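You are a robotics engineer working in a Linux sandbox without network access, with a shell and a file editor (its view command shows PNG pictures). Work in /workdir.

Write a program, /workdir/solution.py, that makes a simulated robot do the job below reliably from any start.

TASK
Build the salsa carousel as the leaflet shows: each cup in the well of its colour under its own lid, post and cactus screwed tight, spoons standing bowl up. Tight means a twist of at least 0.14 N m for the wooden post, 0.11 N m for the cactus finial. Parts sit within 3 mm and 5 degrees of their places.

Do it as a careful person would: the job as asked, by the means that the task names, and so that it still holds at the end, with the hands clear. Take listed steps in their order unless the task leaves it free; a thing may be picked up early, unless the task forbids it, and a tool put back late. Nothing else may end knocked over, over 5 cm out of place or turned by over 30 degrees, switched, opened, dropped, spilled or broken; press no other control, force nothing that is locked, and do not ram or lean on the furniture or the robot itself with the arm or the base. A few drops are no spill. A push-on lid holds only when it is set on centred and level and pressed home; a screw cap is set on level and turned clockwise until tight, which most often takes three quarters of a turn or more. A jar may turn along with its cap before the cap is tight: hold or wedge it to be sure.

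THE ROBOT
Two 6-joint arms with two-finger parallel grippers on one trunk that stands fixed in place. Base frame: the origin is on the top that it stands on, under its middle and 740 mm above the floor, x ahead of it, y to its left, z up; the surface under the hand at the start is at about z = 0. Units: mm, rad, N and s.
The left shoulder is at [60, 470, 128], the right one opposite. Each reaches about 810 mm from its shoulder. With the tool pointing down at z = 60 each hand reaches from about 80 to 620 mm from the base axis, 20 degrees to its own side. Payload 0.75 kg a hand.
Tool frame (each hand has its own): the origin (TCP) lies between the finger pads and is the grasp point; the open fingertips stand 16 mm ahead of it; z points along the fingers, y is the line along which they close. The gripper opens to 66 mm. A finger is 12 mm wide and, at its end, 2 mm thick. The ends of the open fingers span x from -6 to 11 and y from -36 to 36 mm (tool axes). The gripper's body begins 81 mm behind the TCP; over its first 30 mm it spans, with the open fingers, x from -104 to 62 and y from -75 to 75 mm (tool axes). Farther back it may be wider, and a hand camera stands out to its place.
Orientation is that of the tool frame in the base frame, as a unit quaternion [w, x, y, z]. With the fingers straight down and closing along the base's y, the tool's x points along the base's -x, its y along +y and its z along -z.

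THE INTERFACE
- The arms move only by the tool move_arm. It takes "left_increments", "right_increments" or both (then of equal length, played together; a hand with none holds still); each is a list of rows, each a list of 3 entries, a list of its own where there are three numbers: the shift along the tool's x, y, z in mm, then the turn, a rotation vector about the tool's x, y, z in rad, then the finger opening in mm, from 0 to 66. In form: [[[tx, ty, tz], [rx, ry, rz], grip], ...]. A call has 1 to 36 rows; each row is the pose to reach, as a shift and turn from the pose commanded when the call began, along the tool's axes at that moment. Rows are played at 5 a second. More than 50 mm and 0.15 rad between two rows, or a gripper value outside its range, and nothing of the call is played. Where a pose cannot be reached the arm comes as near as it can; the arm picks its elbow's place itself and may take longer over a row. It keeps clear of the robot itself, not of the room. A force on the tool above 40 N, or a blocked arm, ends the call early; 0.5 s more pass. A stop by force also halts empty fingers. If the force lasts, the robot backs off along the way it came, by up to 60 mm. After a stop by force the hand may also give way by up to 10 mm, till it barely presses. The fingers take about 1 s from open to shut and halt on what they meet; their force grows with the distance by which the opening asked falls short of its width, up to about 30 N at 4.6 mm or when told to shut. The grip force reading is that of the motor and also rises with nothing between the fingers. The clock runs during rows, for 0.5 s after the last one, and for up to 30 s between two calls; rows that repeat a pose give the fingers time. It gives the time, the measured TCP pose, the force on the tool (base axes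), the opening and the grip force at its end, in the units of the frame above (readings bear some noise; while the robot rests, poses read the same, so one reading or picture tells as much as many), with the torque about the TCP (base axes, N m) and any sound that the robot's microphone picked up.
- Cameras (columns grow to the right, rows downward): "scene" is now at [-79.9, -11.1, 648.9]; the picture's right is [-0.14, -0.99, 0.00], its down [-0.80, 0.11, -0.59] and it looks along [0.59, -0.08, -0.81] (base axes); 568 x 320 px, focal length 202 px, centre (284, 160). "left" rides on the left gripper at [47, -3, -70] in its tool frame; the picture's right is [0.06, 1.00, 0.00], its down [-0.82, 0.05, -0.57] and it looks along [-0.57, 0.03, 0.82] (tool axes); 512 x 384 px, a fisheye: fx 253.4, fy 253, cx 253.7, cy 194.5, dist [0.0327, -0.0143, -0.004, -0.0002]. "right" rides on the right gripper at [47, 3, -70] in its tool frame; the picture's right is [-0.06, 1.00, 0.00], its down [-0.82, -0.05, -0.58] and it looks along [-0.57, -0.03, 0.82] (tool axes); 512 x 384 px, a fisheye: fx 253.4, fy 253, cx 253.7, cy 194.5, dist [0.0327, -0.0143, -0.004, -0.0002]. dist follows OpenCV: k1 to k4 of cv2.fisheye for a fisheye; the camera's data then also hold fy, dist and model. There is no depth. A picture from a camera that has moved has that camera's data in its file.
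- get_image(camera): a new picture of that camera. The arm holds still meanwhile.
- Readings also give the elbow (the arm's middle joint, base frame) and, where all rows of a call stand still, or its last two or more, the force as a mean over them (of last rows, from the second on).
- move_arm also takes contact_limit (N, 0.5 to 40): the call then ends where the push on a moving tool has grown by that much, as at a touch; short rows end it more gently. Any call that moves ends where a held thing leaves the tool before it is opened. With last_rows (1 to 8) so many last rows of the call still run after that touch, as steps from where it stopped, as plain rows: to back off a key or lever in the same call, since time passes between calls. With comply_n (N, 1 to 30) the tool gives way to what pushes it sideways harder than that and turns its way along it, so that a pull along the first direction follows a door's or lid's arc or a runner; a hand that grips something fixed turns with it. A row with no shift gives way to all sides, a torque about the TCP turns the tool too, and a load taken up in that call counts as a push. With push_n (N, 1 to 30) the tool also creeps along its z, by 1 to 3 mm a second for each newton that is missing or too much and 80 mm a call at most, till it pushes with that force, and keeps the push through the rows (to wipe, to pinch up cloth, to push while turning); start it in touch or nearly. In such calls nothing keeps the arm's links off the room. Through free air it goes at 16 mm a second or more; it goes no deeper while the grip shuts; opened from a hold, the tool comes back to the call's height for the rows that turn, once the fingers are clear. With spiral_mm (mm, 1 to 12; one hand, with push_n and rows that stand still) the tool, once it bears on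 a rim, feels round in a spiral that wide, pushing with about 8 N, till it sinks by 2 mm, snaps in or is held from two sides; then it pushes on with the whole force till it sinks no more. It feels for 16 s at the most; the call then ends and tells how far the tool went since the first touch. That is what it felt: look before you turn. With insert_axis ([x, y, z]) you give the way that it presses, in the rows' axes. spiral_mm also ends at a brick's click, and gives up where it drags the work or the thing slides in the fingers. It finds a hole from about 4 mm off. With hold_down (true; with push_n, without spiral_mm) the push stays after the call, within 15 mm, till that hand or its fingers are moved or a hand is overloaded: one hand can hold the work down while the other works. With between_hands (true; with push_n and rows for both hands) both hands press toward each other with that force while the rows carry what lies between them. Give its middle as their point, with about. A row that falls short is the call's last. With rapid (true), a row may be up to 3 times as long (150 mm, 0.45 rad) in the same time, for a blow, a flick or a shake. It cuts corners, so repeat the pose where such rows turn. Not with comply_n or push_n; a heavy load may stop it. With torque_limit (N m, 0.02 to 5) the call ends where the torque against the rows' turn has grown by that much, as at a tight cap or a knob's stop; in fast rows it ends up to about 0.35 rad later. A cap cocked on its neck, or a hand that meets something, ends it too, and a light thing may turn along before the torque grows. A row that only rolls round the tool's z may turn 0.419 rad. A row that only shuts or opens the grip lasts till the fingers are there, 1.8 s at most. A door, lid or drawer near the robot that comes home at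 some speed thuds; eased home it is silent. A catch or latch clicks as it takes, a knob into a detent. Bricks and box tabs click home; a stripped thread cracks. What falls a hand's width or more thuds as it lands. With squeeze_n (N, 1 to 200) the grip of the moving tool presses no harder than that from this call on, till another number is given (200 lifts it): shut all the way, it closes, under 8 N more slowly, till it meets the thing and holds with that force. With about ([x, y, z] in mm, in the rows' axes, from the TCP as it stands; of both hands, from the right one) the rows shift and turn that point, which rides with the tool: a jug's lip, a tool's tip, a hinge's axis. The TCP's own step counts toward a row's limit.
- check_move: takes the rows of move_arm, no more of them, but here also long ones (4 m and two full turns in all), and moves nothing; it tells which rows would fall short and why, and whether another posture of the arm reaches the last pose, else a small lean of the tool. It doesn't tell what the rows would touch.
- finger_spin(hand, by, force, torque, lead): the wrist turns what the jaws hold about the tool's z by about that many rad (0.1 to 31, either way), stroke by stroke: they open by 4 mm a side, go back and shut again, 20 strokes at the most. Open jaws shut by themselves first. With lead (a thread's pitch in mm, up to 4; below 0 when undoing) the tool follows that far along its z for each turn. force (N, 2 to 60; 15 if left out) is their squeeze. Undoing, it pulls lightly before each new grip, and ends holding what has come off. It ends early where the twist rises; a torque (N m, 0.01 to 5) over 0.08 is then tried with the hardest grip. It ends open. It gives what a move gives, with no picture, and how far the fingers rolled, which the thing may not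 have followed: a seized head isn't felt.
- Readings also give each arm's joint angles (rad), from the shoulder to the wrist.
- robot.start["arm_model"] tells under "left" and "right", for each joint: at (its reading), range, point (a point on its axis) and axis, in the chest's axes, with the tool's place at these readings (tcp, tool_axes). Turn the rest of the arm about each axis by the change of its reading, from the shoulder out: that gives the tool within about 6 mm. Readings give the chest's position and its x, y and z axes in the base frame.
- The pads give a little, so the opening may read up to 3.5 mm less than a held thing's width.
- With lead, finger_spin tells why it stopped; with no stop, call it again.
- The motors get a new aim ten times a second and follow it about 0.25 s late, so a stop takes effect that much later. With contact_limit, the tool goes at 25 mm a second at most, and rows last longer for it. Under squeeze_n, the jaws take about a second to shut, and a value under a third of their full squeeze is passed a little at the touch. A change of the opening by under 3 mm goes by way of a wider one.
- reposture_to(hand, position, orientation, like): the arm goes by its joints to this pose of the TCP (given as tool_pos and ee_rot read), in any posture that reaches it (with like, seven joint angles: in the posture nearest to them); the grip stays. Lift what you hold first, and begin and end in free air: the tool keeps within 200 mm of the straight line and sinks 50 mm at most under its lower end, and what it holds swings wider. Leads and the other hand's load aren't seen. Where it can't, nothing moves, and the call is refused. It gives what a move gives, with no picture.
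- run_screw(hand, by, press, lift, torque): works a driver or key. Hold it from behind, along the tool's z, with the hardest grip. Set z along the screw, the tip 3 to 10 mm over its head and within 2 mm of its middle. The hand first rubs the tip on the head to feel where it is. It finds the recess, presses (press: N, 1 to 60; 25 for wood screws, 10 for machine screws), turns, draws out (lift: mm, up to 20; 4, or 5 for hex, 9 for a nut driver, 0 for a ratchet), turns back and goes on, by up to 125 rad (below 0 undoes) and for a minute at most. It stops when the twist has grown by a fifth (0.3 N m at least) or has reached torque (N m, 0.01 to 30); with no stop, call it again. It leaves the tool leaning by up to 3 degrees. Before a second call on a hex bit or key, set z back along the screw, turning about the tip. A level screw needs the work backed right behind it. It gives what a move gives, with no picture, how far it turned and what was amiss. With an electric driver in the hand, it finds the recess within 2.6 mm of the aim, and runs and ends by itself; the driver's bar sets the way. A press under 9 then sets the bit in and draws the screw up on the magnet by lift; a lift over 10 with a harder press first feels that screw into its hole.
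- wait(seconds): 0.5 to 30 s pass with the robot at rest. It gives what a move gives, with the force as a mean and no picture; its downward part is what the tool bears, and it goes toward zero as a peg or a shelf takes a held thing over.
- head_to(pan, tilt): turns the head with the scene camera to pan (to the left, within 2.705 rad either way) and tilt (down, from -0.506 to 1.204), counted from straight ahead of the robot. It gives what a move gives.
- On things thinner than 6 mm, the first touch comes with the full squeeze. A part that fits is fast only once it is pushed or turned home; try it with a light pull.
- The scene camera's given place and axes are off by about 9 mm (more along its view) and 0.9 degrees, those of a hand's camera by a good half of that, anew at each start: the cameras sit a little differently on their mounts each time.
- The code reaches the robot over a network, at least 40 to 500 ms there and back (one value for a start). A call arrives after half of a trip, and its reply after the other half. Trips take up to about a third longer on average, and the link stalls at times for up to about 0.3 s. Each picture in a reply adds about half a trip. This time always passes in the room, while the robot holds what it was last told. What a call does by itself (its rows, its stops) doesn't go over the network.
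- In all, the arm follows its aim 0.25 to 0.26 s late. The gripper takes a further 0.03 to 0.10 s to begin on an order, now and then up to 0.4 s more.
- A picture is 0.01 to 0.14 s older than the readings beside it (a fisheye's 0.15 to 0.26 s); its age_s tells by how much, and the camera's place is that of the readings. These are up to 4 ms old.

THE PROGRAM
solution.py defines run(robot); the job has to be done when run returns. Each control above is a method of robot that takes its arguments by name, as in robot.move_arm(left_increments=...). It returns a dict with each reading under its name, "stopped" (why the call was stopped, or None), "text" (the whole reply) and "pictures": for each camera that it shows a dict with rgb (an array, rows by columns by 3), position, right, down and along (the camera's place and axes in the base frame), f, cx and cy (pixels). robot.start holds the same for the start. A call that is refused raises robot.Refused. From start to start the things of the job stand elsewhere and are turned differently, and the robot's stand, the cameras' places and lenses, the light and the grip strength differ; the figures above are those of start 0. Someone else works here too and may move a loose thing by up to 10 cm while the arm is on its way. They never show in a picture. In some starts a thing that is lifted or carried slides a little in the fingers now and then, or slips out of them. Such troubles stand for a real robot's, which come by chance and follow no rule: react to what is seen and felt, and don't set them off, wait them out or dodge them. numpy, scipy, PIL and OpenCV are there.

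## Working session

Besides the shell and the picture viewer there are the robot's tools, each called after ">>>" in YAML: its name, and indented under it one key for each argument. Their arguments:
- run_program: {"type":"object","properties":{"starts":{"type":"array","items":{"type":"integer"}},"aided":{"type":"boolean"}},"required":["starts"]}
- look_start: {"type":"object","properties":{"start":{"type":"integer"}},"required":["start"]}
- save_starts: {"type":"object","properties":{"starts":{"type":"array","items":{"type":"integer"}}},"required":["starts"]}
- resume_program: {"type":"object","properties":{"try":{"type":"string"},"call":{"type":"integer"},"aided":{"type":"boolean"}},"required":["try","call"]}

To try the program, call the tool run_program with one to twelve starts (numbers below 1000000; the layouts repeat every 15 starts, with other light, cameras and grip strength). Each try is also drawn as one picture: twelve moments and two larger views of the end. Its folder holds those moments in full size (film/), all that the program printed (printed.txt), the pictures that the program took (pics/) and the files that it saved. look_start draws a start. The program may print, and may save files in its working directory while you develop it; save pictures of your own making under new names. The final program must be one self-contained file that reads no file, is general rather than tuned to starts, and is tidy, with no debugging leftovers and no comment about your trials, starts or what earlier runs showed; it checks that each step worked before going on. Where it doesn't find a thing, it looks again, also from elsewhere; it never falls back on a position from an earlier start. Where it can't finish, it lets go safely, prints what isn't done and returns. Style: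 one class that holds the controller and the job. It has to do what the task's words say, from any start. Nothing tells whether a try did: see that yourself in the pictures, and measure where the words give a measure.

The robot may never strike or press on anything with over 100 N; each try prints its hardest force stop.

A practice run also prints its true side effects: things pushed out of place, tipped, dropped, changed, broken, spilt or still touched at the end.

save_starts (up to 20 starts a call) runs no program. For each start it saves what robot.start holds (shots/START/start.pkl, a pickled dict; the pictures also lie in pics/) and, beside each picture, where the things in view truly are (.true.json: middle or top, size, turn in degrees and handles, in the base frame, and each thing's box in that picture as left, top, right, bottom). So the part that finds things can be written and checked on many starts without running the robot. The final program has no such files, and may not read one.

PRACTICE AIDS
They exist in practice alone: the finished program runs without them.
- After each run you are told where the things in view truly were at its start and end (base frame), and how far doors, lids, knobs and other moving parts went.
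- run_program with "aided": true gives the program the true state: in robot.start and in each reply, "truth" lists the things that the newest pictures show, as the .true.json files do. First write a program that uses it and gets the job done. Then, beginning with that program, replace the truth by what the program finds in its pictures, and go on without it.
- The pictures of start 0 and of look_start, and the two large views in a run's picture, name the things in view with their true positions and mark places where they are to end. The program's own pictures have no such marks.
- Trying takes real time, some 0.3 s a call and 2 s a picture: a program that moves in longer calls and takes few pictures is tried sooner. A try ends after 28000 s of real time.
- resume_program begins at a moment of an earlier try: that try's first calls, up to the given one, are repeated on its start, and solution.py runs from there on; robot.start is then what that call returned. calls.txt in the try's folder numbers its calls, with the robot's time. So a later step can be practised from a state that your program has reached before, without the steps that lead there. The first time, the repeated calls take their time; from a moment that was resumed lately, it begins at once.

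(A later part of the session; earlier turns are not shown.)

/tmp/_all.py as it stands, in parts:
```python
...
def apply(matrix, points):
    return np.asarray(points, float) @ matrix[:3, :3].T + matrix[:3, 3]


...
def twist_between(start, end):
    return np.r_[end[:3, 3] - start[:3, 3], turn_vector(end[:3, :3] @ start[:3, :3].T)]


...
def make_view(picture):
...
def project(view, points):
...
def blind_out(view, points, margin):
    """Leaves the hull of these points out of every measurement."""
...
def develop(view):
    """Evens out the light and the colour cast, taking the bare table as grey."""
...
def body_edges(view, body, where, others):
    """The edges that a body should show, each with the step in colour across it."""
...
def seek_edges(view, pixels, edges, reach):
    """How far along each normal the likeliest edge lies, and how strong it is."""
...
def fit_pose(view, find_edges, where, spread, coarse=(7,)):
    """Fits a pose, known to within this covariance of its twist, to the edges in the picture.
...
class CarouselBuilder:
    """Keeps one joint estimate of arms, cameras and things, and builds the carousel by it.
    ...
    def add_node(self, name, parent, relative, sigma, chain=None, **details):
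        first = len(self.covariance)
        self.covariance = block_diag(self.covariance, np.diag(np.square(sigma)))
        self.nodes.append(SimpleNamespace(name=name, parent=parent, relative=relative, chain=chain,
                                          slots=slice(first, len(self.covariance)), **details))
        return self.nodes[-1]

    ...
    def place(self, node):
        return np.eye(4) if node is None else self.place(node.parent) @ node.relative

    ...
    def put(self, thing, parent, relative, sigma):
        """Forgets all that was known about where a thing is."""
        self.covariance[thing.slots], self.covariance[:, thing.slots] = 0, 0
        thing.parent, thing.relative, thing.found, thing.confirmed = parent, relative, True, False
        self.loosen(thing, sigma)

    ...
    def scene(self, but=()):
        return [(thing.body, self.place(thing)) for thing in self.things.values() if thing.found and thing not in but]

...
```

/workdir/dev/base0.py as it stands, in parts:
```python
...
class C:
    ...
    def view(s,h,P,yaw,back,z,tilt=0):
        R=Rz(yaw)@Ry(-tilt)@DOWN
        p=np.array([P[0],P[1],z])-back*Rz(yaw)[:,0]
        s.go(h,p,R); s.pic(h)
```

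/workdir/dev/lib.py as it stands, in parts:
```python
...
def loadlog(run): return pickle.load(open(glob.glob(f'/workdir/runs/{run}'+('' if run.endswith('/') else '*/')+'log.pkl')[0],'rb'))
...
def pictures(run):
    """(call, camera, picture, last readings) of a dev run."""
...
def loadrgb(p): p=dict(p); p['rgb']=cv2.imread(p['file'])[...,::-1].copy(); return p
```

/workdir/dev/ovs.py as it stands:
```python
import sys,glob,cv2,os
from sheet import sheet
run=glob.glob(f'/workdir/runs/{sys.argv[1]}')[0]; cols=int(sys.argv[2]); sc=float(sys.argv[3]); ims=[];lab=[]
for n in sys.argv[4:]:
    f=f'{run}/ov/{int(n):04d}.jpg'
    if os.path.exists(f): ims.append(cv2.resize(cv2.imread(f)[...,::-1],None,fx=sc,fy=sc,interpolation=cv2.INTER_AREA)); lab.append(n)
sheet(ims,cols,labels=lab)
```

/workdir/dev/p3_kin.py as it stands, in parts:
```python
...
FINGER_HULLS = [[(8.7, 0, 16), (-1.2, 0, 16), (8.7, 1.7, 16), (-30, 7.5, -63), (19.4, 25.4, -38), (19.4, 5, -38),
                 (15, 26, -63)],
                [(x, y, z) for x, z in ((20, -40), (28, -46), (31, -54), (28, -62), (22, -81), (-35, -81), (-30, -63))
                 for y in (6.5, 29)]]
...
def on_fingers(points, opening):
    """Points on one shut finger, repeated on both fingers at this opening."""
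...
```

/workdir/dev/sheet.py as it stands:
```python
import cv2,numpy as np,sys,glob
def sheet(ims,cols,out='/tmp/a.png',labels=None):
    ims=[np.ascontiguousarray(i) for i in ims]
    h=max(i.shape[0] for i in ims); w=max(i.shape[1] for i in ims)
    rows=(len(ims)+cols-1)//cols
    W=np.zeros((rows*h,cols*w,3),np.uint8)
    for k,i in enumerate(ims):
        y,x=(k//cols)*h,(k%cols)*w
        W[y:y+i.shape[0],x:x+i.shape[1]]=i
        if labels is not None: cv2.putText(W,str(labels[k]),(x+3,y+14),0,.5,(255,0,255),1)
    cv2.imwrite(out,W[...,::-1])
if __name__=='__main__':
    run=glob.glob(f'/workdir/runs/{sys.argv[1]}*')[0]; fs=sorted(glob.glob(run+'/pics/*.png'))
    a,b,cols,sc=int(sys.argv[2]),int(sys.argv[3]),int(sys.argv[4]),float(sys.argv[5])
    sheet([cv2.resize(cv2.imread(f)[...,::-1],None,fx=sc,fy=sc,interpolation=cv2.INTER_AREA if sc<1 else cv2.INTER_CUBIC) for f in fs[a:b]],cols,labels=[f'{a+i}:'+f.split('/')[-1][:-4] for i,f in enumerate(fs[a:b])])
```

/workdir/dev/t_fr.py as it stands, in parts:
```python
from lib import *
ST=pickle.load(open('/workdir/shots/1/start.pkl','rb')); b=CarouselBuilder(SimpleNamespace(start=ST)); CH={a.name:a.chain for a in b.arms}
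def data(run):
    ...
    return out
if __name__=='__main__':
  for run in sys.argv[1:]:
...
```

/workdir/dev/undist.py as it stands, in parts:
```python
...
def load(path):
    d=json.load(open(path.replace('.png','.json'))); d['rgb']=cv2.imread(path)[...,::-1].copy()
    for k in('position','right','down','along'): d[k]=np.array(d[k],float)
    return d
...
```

```bash
cd /workdir/dev; python3 - <<'E'
import cv2,numpy as np
from sheet import sheet
ims=[cv2.imread(f)[...,::-1] for f in ['/workdir/runs/013_start5/ov/0099.jpg','/workdir/runs/013_start0/ov/0028.jpg']]
sheet(ims,2,labels=['5:99','0:28'])
E
grep -n "" /workdir/runs/013_start5/dev.txt | sed -n '85,125p' | cut -c1-260
```

```text
85:[65]   play l 10 at [124.1 254.4  33.8] miss [-1.  -0.4  0.9  0.  -0.1  0.1] w 56.4 F [ 1.1 -0.5  4.3] Tz -0.04  j5 -2.2 -2.8
86:[66] look left ['turntable'] True turntable:0.96/0.4/0.2 FAIL:  turntable err [-2.3  6.1 -0. ] tilt 0/0.0 yaws [-89.0, 162.0, None, None]
87:[67]   play l 0 at [124.2 254.8  32.7] miss [-0.1  0.9 -1.4  0.3  0.1  0. ] w 35.6 F [ 1.5 -3.6  5.6] Tz -0.05  j5 -2.3 -2.8
88:[68]   play l 8 at [123.8 254.3  61.4] miss [-0.4 -0.4 -1.3 -0.2 -0.1 -0.4] w 35.6 F [ 0.9 -1.3 -9.9] Tz -0.05  j5 -2.6 -3.1
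89:[69] look left ['turntable'] True turntable:0.95/1.1/0.2 yellow cup:1.00/0.2/0.2 FAIL:  turntable err [-2.3  6.5 -0.6] tilt 0/0.1 yaws [-89.0, 161.0, None, None]
90:[70]   play l 18 at [309.1  31.9 130.1] miss [-1.   2.8 -2.   0.5  0.7  0.1] w 35.6 F [-8.4 16.9 -8. ] Tz -0.01  j5 -27.2 -27.7
91:[71] look left ['turntable', 'foot'] False turntable:0.95/2.6/0.1 yellow cup:0.98/0.9/0.1 FAIL:  turntable err [ 0.1  7.4 -0.2] tilt 1/0.7 foot err [ 0.2  7.6 -0.5] tilt 0/0.0 yaws [-89.0, 149.0, None, None]
92:[72]   play l 4 at [309.7  28.8 121.7] miss [-0.4 -0.2 -2.5  0.8  0.7 -0.1] w 35.6 F [-8.5 16.6 -6. ] Tz 0.07  j5 -27.2 -27.2
93:[73] look left ['turntable'] True turntable:0.94/0.5/0.0 fourth spoon:0.95/0.7/0.4 yellow cup:0.96/0.5/0.2 FAIL:  turntable err [0.6 7.1 0.5] tilt 1/0.9 yaws [-89.0, 149.0, None, None]
94:[74]   play l 4 at [310.8  27.5 115.4] miss [ 0.7 -1.5 -0.1 -0.5 -0.5 -0.1] w 35.6 F [ 12.1 -22.4  -1.4] Tz 0.0  j5 -26.7 -26.8
95:[75]   play l 8 at [310.4  28.2 120.2] miss [ 0.3 -0.7  4.7 -0.5 -0.2 -0.1] w 35.6 F [  9.1 -17.3  -1.1] Tz 0.04  j5 -26.9 -26.8
96:[76]   play l 5 at [311.1  30.2 112.7] miss [ 0.9  1.2 -2.8  0.2  0.2  0.1] w 35.6 F [  9.4 -20.1  -1.9] Tz 0.04  j5 -26.8 -26.7
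97:[77]   play l 6 at [309.6  28.8 104.5] miss [-0.6 -0.2  1.7  0.   0.1  0.1] w 35.6 F [  8.7 -17.1  -0.5] Tz 0.0 contact j5 -26.4 -26.4
98:[78]   play l 6 at [310.6  28.5  93.7] miss [ 0.4 -0.5  0.9 -0.  -0.1  0.2] w 35.6 F [ 0.7 -0.9  1.4] Tz 0.0 contact j5 -26.2 -26.3
99:[79]   play l 6 at [310.4  28.5  84.2] miss [ 0.3 -0.5  1.4 -0.1 -0.   0. ] w 35.6 F [ 1.7 -1.6  1.1] Tz 0.01 contact j5 -26.2 -26.1
100:[80]   play l 6 at [310.3  28.8  74.3] miss [ 0.1 -0.1  1.5 -0.1  0.  -0.1] w 35.6 F [-0.2 -1.9  0.1] Tz -0.01 contact j5 -26.1 -25.9
101:[81]   play l 6 at [310.5  28.9  63.8] miss [ 0.3 -0.1  1.  -0.2 -0.  -0.1] w 35.6 F [ 1.2 -1.1  0.4] Tz 0.01 contact j5 -26.0 -25.8
102:[82]   play l 5 at [309.9  29.5  57. ] miss [-0.2  0.5  2.4 -0.2 -0.  -0.1] w 35.6 F [  5.8 -10.3   6.9] Tz 0.02 contact j5 -25.9 -25.7
103:[82] LOWERED turntable [-0.2  0.4 -0.6] 0.2
104:[83]   play l 2 at [309.9  29.5  57. ] miss [-0.  -0.   0.  -0.  -0.   0.1] w 35.6 F [ 5.3 -9.   4.6] Tz 0.03  j5 -25.8 -25.8
105:[84]   play l 0 at [309.8  30.   57.9] miss [-0.1  0.5  0.9  0.1  0.1  0. ] w 45.7 F [-6.9 11.6 -1.5] Tz -0.05  j5 -25.8 -25.8
106:[85]   play l 9 at [308.8  17.  121.3] miss [-1.1 -0.6  4.7 -0.5 -0.3 -0.1] w 45.7 F [-9.3 17.8 -3.8] Tz -0.01  j5 -26.4 -26.7
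107:[86] look left ['turntable'] True turntable:0.95/0.2/0.4 foot:0.93/0.3/0.1 fourth spoon:1.00/0.6/0.3 yellow cup:0.87/0.4/0.4 blue lid:1.00/0.3/0.2 FAIL:  turntable err [ 0.8  7.7 -0.4] tilt 0/0.1 yaws [-89.0, 149.0, None, None]
108:[86] SITS turntable True [-0.4  0.3 -0.4] 0.1
109:[86] SETTLE turntable [-0.4  0.3 -0.4] 0.1
110:[86] CHECKPOINT turntable t 230.4 cpu 66 wall 310
111:[86] PLAN collar ('left', np.float64(6.0), 12) cpu 2.7
112:[87]   play l 22 at [267.1 422.9  79.8] miss [ 0.  -2.4  2.6 -1.2 -0.6  0.2] w 47.4 F [ 0.5 -0.6  2.6] Tz 0.03  j5 -0.7 -0.0
113:[88] look left ['collar'] True peg block:1.00/0.4/0.2 cactus:0.81/0.4/1.8 post:0.86/0.7/0.2 collar:0.80/1.2/0.1 FAIL:  collar err [-4.7  8.2 -0. ] tilt 0/0.0 yaws [-89.0, 149.0, None, None]
114:[89]   play l 6 at [262.1 426.4  40.7] miss [ 1.9 -0.9 -1.2 -0.1 -0.1 -0.1] w 47.4 F [ 0.2 -0.1  4.4] Tz 0.08  j5 -0.1 0.7
115:[90] look left ['collar'] True peg block:1.00/0.2/0.2 cactus:0.79/0.7/0.4 post:0.89/0.7/0.3 collar:0.80/1.2/0.5 FAIL:  collar err [-4.6  8.2 -0. ] tilt 0/0.0 yaws [-89.0, 149.0, None, None]
116:[91]   play l 10 at [255.3 428.2  20.7] miss [-0.2 -0.4  2.3 -0.2  0.  -0.1] w 47.4 F [ 0.9 -1.2  3.9] Tz 0.08  j5 -0.2 0.8
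117:[92]   play l 7 at [255.8 428.9  17.2] miss [ 0.3  0.3 -1.2  0.1  0.   0.1] w 47.4 F [0.8 0.  3.6] Tz -0.07  j5 0.2 1.0
118:[93]   play l 8 at [254.8 428.4  18.1] miss [-0.7 -0.2 -0.3  0.1 -0.  -0.3] w 47.4 F [1.1 0.2 4.3] Tz -0.02  j5 -0.0 0.7
119:[94] look left ['collar'] True collar:0.79/0.7/0.3 FAIL:  collar err [-4.5  8.3 -0. ] tilt 0/0.0 yaws [-89.0, 149.0, None, None]
120:[95]   play l 0 at [254.4 428.5  17.6] miss [-0.8 -0.1 -0.6  0.1  0.1  0. ] w 26.7 F [ 6.6 -1.8  4.8] Tz 0.06  j5 0.1 0.7
121:[96]   play l 8 at [255.  429.3  48.2] miss [ 0.5  0.8  0.6 -0.1 -0.1  0. ] w 26.7 F [-0.5 -0.6 -6.2] Tz 0.0  j5 -0.2 0.6
122:[97] look left ['collar'] True peg block:1.00/0.3/0.2 cactus:0.75/0.4/1.1 collar:0.96/1.0/0.9 FAIL:  collar err [-3.7  7.7 -1. ] tilt 0/0.9 yaws [-89.0, 149.0, None, None]
123:[98]   play l 23 at [313.1  30.5 117.5] miss [ 0.2 -0.2  0.6  1.1 -0.8  0.8] w 26.7 F [ 11.7 -21.4   2.4] Tz 0.0  j5 2.1 2.0
124:[99] look left ['collar', 'turntable'] False turntable:0.94/0.2/0.2 yellow cup:0.85/0.9/0.7 blue lid:0.91/0.4/0.3 green cup:0.86/0.4/0.2 FAIL:collar  collar err [ 0.6  6.6 -0.5] tilt 2/1.3 turntable err [ 0.9  7.5 -0.1] tilt 0/0.1 yaws [-89.0, 149.0, None,
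125:[99] SETBACK the collar is not in the hand as it should be check_hold < insert < fit < advance < logged
```

View /tmp/a.png

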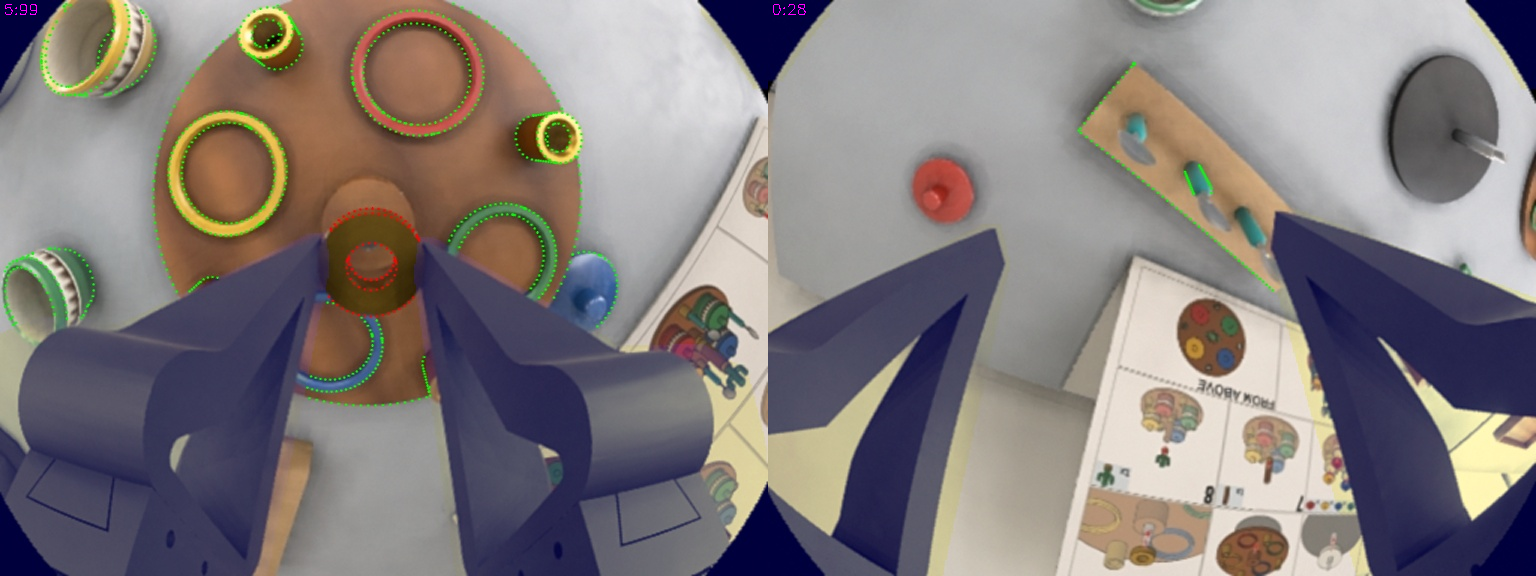

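```bash
cd /workdir/runs; grep -v "  play" 013_start13/dev.txt | cut -c1-230 | tail -32; echo; for f in 0*/dev.txt; do grep -H "left the tool\|slid" $f | cut -c1-260; done | head; ls 013_start13/ov | tr '\n' ' '
```

```text
[31] SETBACK there is no way to take the ring on set_aside < set_aside < fit < advance < logged
[31] PLAN ring None cpu 0.9
[31] ASIDE ring
[31] PLAN ring None cpu 0.6
[31] PLAN ring None cpu 0.5
[31] PLAN ring None cpu 0.4
[31] PLAN ring None cpu 0.6
[31] PLAN ring None cpu 0.6
[31] PLAN ring None cpu 0.8
[31] PLAN ring None cpu 0.8
[31] PLAN ring None cpu 0.7
[31] PLAN ring None cpu 0.7
[31] PLAN ring None cpu 0.8
[31] SETBACK there is no way to take the ring on set_aside < set_aside < fit < advance < logged
[31] Traceback (most recent call last):
  File "solution.py", line 1829, in run
    try: script(b)
         ~~~~~~^^^
  File "solution.py", line 1837, in script
    while b.pending(stage): b.persist(b.advance, stage); b.checkpoint(stage)
                            ~~~~~~~~~^^^^^^^^^^^^^^^^^^
  File "solution.py", line 1804, in persist
    return super().persist(logged, *a)
           ~~~~~~~~~~~~~~~^^^^^^^^^^^^
  File "solution.py", line 1702, in persist
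    return step(*arguments)
  File "solution.py", line 1801, in logged
    if s.setbacks >= 4: raise KeyError('dev: enough setbacks')
                        ^^^^^^^^^^^^^^^^^^^^^^^^^^^^^^^^^^^^^^
KeyError: 'dev: enough setbacks'

[31] CHECKPOINT end t 98.2 cpu 72 wall 181

010_start1/dev.txt:[254] TEXT move_arm stopped in row 20 (right hand): the held thing left the tool; the commanded pose is now the measured one ['stopped in row 20 (right hand): the held thing left the tool; the commanded pose is now the measured one']
010_start1/dev.txt:[254] SETBACK the right arm was stopped: stopped in row 20 (right hand): the held thing left the tool; the commanded pose is now the measured one play < play < travel < insert < fit
010_start19/dev.txt:[129] SETBACK the right arm was stopped: it fell short play < play < slide < reach_for < pick
010_start19/dev.txt:[134] SETBACK the right arm was stopped: it fell short play < play < slide < reach_for < pick
010_start19/dev.txt:[387] TEXT move_arm stopped in row 1 (left hand): the held thing left the tool; the commanded pose is now the measured one ['stopped in row 1 (left hand): the held thing left the tool; the commanded pose is now the measured one']
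010_start19/dev.txt:[387] SETBACK in recover the left arm was stopped: stopped in row 1 (left hand): the held thing left the tool; the commanded pose is now the measured one play < play < recover < recover
0012.jpg 0015.jpg 0018.jpg 0020.jpg 0022.jpg 0024.jpg 0027.jpg 0029.jpg 0031.jpg 
```

```bash
cd /workdir/runs; grep -v "  play" 013_start0/dev.txt | cut -c1-230 | sed -n '14,42p'
```

```text
[12] search scene cactus True [376.4 220.6  11. ] 0.0
[12] search scene post True [466.9 175.4   0. ] 1.0
[12] search scene ring False [0. 0. 0.] 1.0
[12] search scene collar True [323. 481.   0.] 1.0
[12] search scene ring True [389.7 266.2   0. ] 1.0
[13] CHECKPOINT prepared t 35.0 cpu 37 wall 103
[15] look left ['turntable'] True turntable:0.93/16.4/2.5 foot:0.89/0.8/0.2 cactus:1.00/2.3/7.5 collar:0.58/2.2/0.3 FAIL:  turntable err [-6.9  1.7 -0. ] tilt 0/0.0 yaws [97.0, 99.0, None, None]
[18] look right ['rack'] True rack:1.00/14.7/2.8 third spoon:1.00/1.3/0.5 fourth spoon:1.00/1.2/0.9 yellow cup:0.89/3.5/0.6 red lid:1.00/5.9/0.2 FAIL:  yaws [97.0, 99.0, None, None]
[21] look left ['peg block'] True peg block:1.00/7.5/0.4 post:0.86/2.8/0.2 ring:0.62/1.5/0.1 FAIL:  yaws [97.0, 99.0, None, None]
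[24] look right ['yellow lid'] True blue cup:0.92/5.5/0.6 yellow lid:1.00/1.9/0.2 green lid:0.96/1.5/0.4 green cup:0.83/1.6/0.3 blue lid:0.86/1.8/0.3 FAIL:  yellow lid err [ 0.6 -2.3  0. ] tilt 0/0.0 yaws [97.0, 99.0, None, None]
[26] look right ['red cup'] True red cup:0.97/2.0/0.4 blue lid:1.00/0.8/0.3 FAIL:  red cup err [-0.5 -1.3 -0. ] tilt 0/0.0 yaws [97.0, 99.0, None, None]
[28] look right ['first spoon'] False rack:1.00/0.2/0.1 second spoon:1.00/0.6/0.2 FAIL:  yaws [97.0, 99.0, None, None]
[28] search right first spoon False [ 405.3 -196.7    8. ] 1.0
[30] search right first spoon False [ 405.3 -196.7    8. ] 1.0
[33] search scene first spoon False [ 405.3 -196.7    8. ] 1.0
[35] search scene first spoon True [ 475.2 -234.     5.4] 0.0
[37] look right ['first spoon'] False rack:1.00/1.6/0.4 second spoon:0.97/0.3/0.0 red lid:1.00/1.0/0.3 FAIL:first spoon  yaws [97.0, 99.0, None, None]
[37] search right first spoon False [ 475.2 -234.     5.4] 0.0
[40] search scene first spoon False [ 475.2 -234.     5.4] 0.0
[42] search scene first spoon False [ 475.2 -234.     5.4] 0.0
[44] search scene first spoon True [ 422.  -175.6    5.4] 0.0
[46] look right ['first spoon'] False rack:0.92/1.1/0.2 second spoon:1.00/0.7/0.6 third spoon:1.00/1.0/0.8 red lid:1.00/0.4/0.2 FAIL:  yaws [97.0, 99.0, None, None]
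[46] search right first spoon False [ 422.  -175.6    5.4] 0.0
[48] search right first spoon False [ 422.  -175.6    5.4] 0.0
[50] search right first spoon False [ 422.  -175.6    5.4] 0.0
[52] search right first spoon False [ 422.  -175.6    5.4] 0.0
[54] search right first spoon False [ 422.  -175.6    5.4] 0.0
[56] search right first spoon False [ 422.  -175.6    5.4] 0.0
[58] search right first spoon False [ 422.  -175.6    5.4] 0.0
```

```bash
cd /workdir/runs; grep -v "  play" 013_start13/dev.txt | cut -c1-230 | grep -i "ring" | head -12; sed -n '/^\[38[3-9]\]/p' 010_start19/dev.txt | cut -c1-200; sed -n '/^\[25[0-5]\]/p' 010_start1/dev.txt | cut -c1-200; cd ../dev; python3 ovs.py 013_start13 2 0.9 12 27 29 31
```

```text
[12] search scene ring False [0. 0. 0.] 1.0
[12] search scene ring True [532.4 346.2   0. ] 1.0
[29] look left ['post'] True post:0.88/4.3/0.4 ring:0.67/2.6/0.2 FAIL:  yaws [118.0, -173.0, None, None]
[31] PLAN ring None cpu 0.5
[31] ASIDE ring
[31] PLAN ring None cpu 0.5
[31] PLAN ring None cpu 0.5
[31] PLAN ring None cpu 0.7
[31] PLAN ring None cpu 0.5
[31] PLAN ring None cpu 0.7
[31] PLAN ring None cpu 0.7
[31] PLAN ring None cpu 0.5
[383] look left ['green lid'] True green lid:0.72/0.9/0.5 FAIL:  green lid err [ 1.4 -1.9 -0. ] tilt 0/0.0
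[384]   play l 0 at [120.6 -85.8  31.6] miss [-0.3  0.3 -1.2  0.2 -0.1  0.1] w 13.7 F [-1.2  8.1  1.6] Tz 0.02 
[385]   play l 8 at [119.4 -86.3  61.3] miss [-1.2 -0.6 -0.4  0.1 -0.1  0. ] w 0.1 F [ 1.2 -0.4 -6.2] Tz -0.03 
[386] look left ['green lid'] False  FAIL:green lid  green lid err [-1.  -1.7 29.6] tilt 0/0.1
[386] SETBACK the green lid is not in the hand as it should be check_hold < pick < fit < advance < logged
[387] TEXT move_arm stopped in row 1 (left hand): the held thing left the tool; the commanded pose is now the measured one ['stopped in row 1 (left hand): the held thing left the tool; the commanded p
[387] SETBACK in recover the left arm was stopped: stopped in row 1 (left hand): the held thing left the tool; the commanded pose is now the measured one play < play < recover < recover
[388]   play l 0 at [119.7 -86.5  61.9] miss [ 0.   0.  -0.2 -0.  -0.   0. ] w 0.1 F [ 0.3 -5.7  1.8] Tz -0.03 
[389]   play l 0 at [119.7 -86.5  61.9] miss [-0.   0.  -0.1  0.   0.   0. ] w 24.2 F [ 0.  -6.1  1.2] Tz 0.01 
[250] look right ['yellow lid'] True yellow lid:0.93/0.4/0.6 FAIL:  yellow lid err [-4.9 -3.8 -0. ] tilt 0/0.0
[251]   play r 0 at [ 258.9 -462.    32.9] miss [-0.1  0.2 -0.7  0.1 -0.2 -0.1] w 13.8 F [2.3 0.1 6.5] Tz 0.01 
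[252]   play r 8 at [ 259.2 -462.7   63.3] miss [ 0.3 -0.7  0.4 -0.2 -0.2 -0.1] w 13.8 F [ 0.9  0.2 -7.8] Tz -0.07 
[253] look right ['yellow lid'] True yellow lid:0.94/0.4/0.1 FAIL:  yellow lid err [-4.4 -3.7  0.9] tilt 0/0.3
[254] TEXT move_arm stopped in row 20 (right hand): the held thing left the tool; the commanded pose is now the measured one ['stopped in row 20 (right hand): the held thing left the tool; the command
[254] SETBACK the right arm was stopped: stopped in row 20 (right hand): the held thing left the tool; the commanded pose is now the measured one play < play < travel < insert < fit
[255]   play r 0 at [ 417.8 -128.9  169.8] miss [-0.4 -0.3 -0.3 -0.   0.   0. ] w 0.2 F [10.2  9.6  3.2] Tz -0.01 
```

View /tmp/a.png

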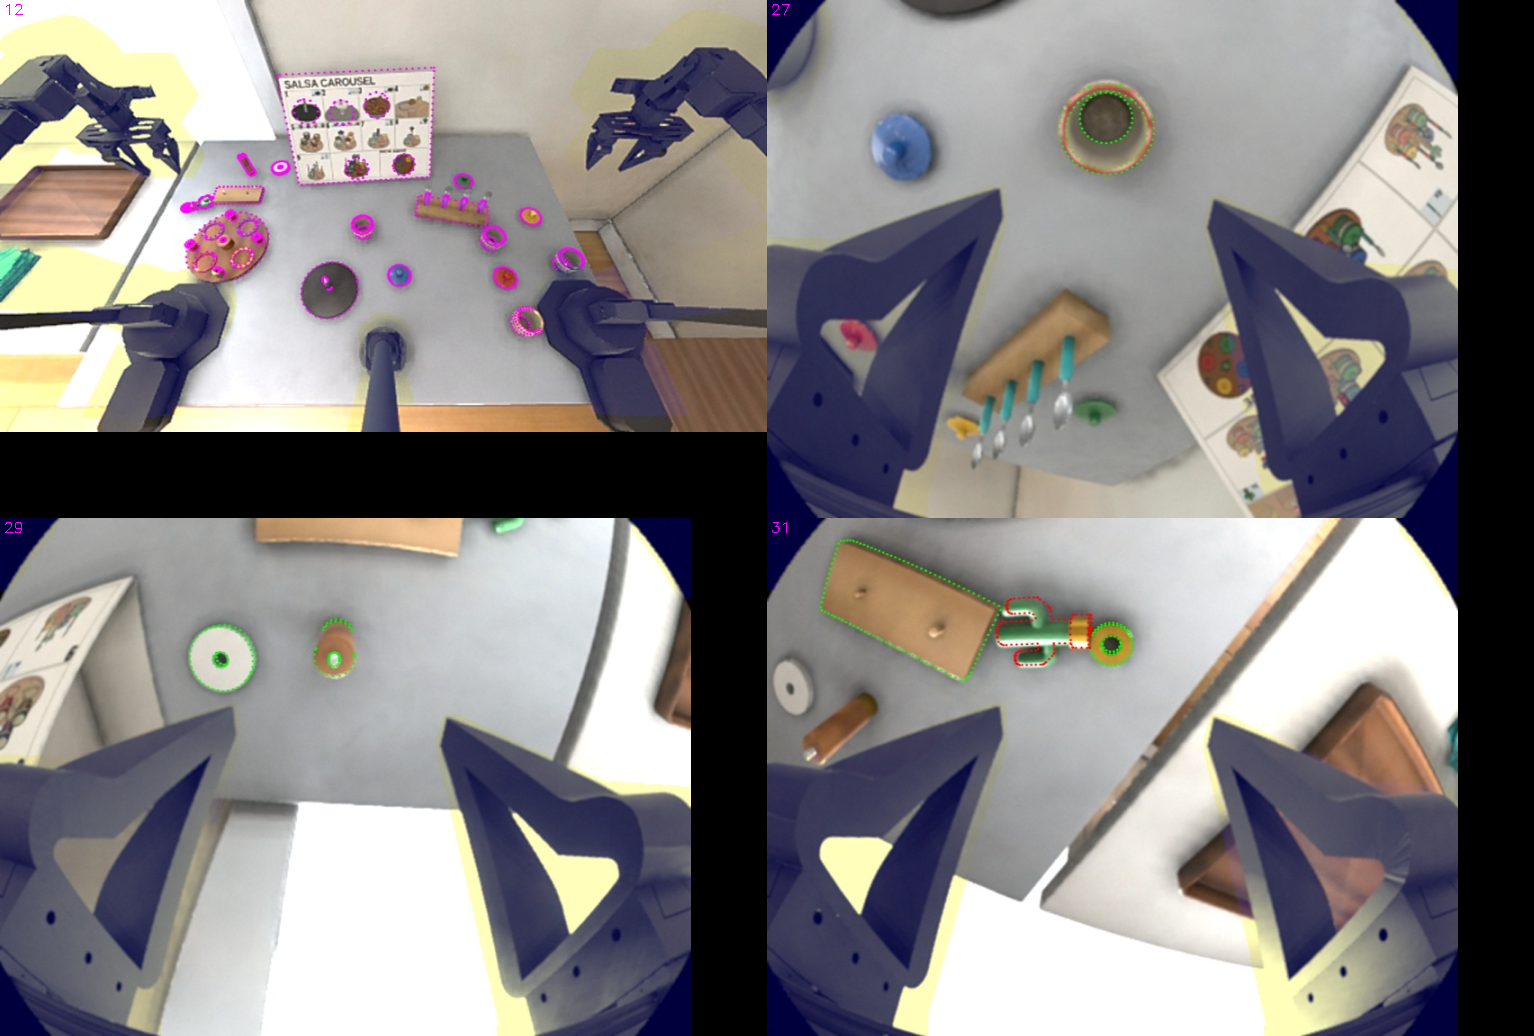

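```bash
cd /workdir/dev; cat > t_one.py <<'E'
from lib import *
ST=pickle.load(open('/workdir/shots/1/start.pkl','rb'))
def restore(run,call):
    """A builder with the things as logged at a look, and that look's view."""
    L=loadlog(run); e=[e for e in L if e[1]=='look' and e[0]==call][0]; d=e[3]
    p=loadrgb([x for x in pictures(run) if x[0]==call][0][2]); b=CarouselBuilder(SimpleNamespace(start=ST))
    for n,(w,s) in d['things'].items(): b.put(b.things[n],None,w,[2,2,1,.02,.02,.02])
    v=make_view(p); v.pose=d['camera']; v.camera=b.add_node('cam',b.neck,d['camera'],np.zeros(6))
    for h in FINGER_HULLS:
        for f in on_fingers(h,d['width']): blind_out(v,apply(d['tool'],f),3)
    develop(v); return b,v
def show(b,v,t,w,body=None,z=5,r=55):
    e=body_edges(v,body or t.body,w,b.scene(but=[t])); px=project(v,apply(w,e.points)); off,st=seek_edges(v,px,e,2)
    c=project(v,apply(w,t.body.middle)); x0,y0=np.clip(c-r,0,[512-2*r,384-2*r]).astype(int)
    im=cv2.resize(np.clip(v.rgb[y0:y0+2*r,x0:x0+2*r],0,255).astype(np.uint8),None,fx=z,fy=z,interpolation=cv2.INTER_CUBIC)
    for u,o,s in zip(px,off,st): cv2.circle(im,(int((u[0]-x0+.5)*z),int((u[1]-y0+.5)*z)),2,(0,255,0) if s>4.5 and abs(o)<1.2 else (255,0,0) if s<=4.5 else (0,0,255),-1)
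    return im
if __name__=='__main__':
    ims=[]
    for a in sys.argv[1:]:
        run,call,name=a.split(':'); b,v=restore(run+'/',int(call)); t=b.things[name]; w=b.place(t); ims.append(show(b,v,t,w))
        f=fit_pose(v,lambda at: body_edges(v,t.body,at,b.scene(but=[t])),w,np.diag([5,5,3,.12,.12,.2])**2); print(a,f.share,twist_between(w,f.pose)); ims.append(show(b,v,t,f.pose))
    sheet(ims,4)
E
grep -n "cactus" ../runs/013_start13/dev.txt ../runs/013_start0/dev.txt | cut -c1-220 | head; python3 t_one.py 013_start13:31:cactus 013_start0:15:cactus
```

```text
../runs/013_start13/dev.txt:20:[12] search scene cactus False [0. 0. 0.] 1.0
../runs/013_start13/dev.txt:25:[12] search scene cactus True [368.6 571.7  11. ] 0.0
../runs/013_start13/dev.txt:29:[15] look left ['turntable'] True turntable:0.95/32.2/2.9 peg block:1.00/3.1/0.7 foot:0.91/1.9/0.8 cactus:0.54/4.5/7.8 FAIL:  turntable err [-18.8   2.5  -0. ] tilt 0/0.0 yaws [118.0, -173.
../runs/013_start13/dev.txt:45:[31] look left ['collar'] True peg block:1.00/2.2/0.5 collar:0.74/2.9/0.1 FAIL:cactus  collar err [-13.9   2.5  -0. ] tilt 0/0.0 yaws [118.0, -173.0, None, None]
../runs/013_start0/dev.txt:20:[12] search scene cactus True [376.4 220.6  11. ] 0.0
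../runs/013_start0/dev.txt:27:[15] look left ['turntable'] True turntable:0.93/16.4/2.5 foot:0.89/0.8/0.2 cactus:1.00/2.3/7.5 collar:0.58/2.2/0.3 FAIL:  turntable err [-6.9  1.7 -0. ] tilt 0/0.0 yaws [97.0, 99.0, None, N
013_start13:31:cactus 0.4444444444444444 [ 0.86 -0.17 -0.1  -0.02  0.16  0.03]
013_start0:15:cactus 1.0 [ 0.28 -0.5   0.36  0.01  0.02  0.  ]
```

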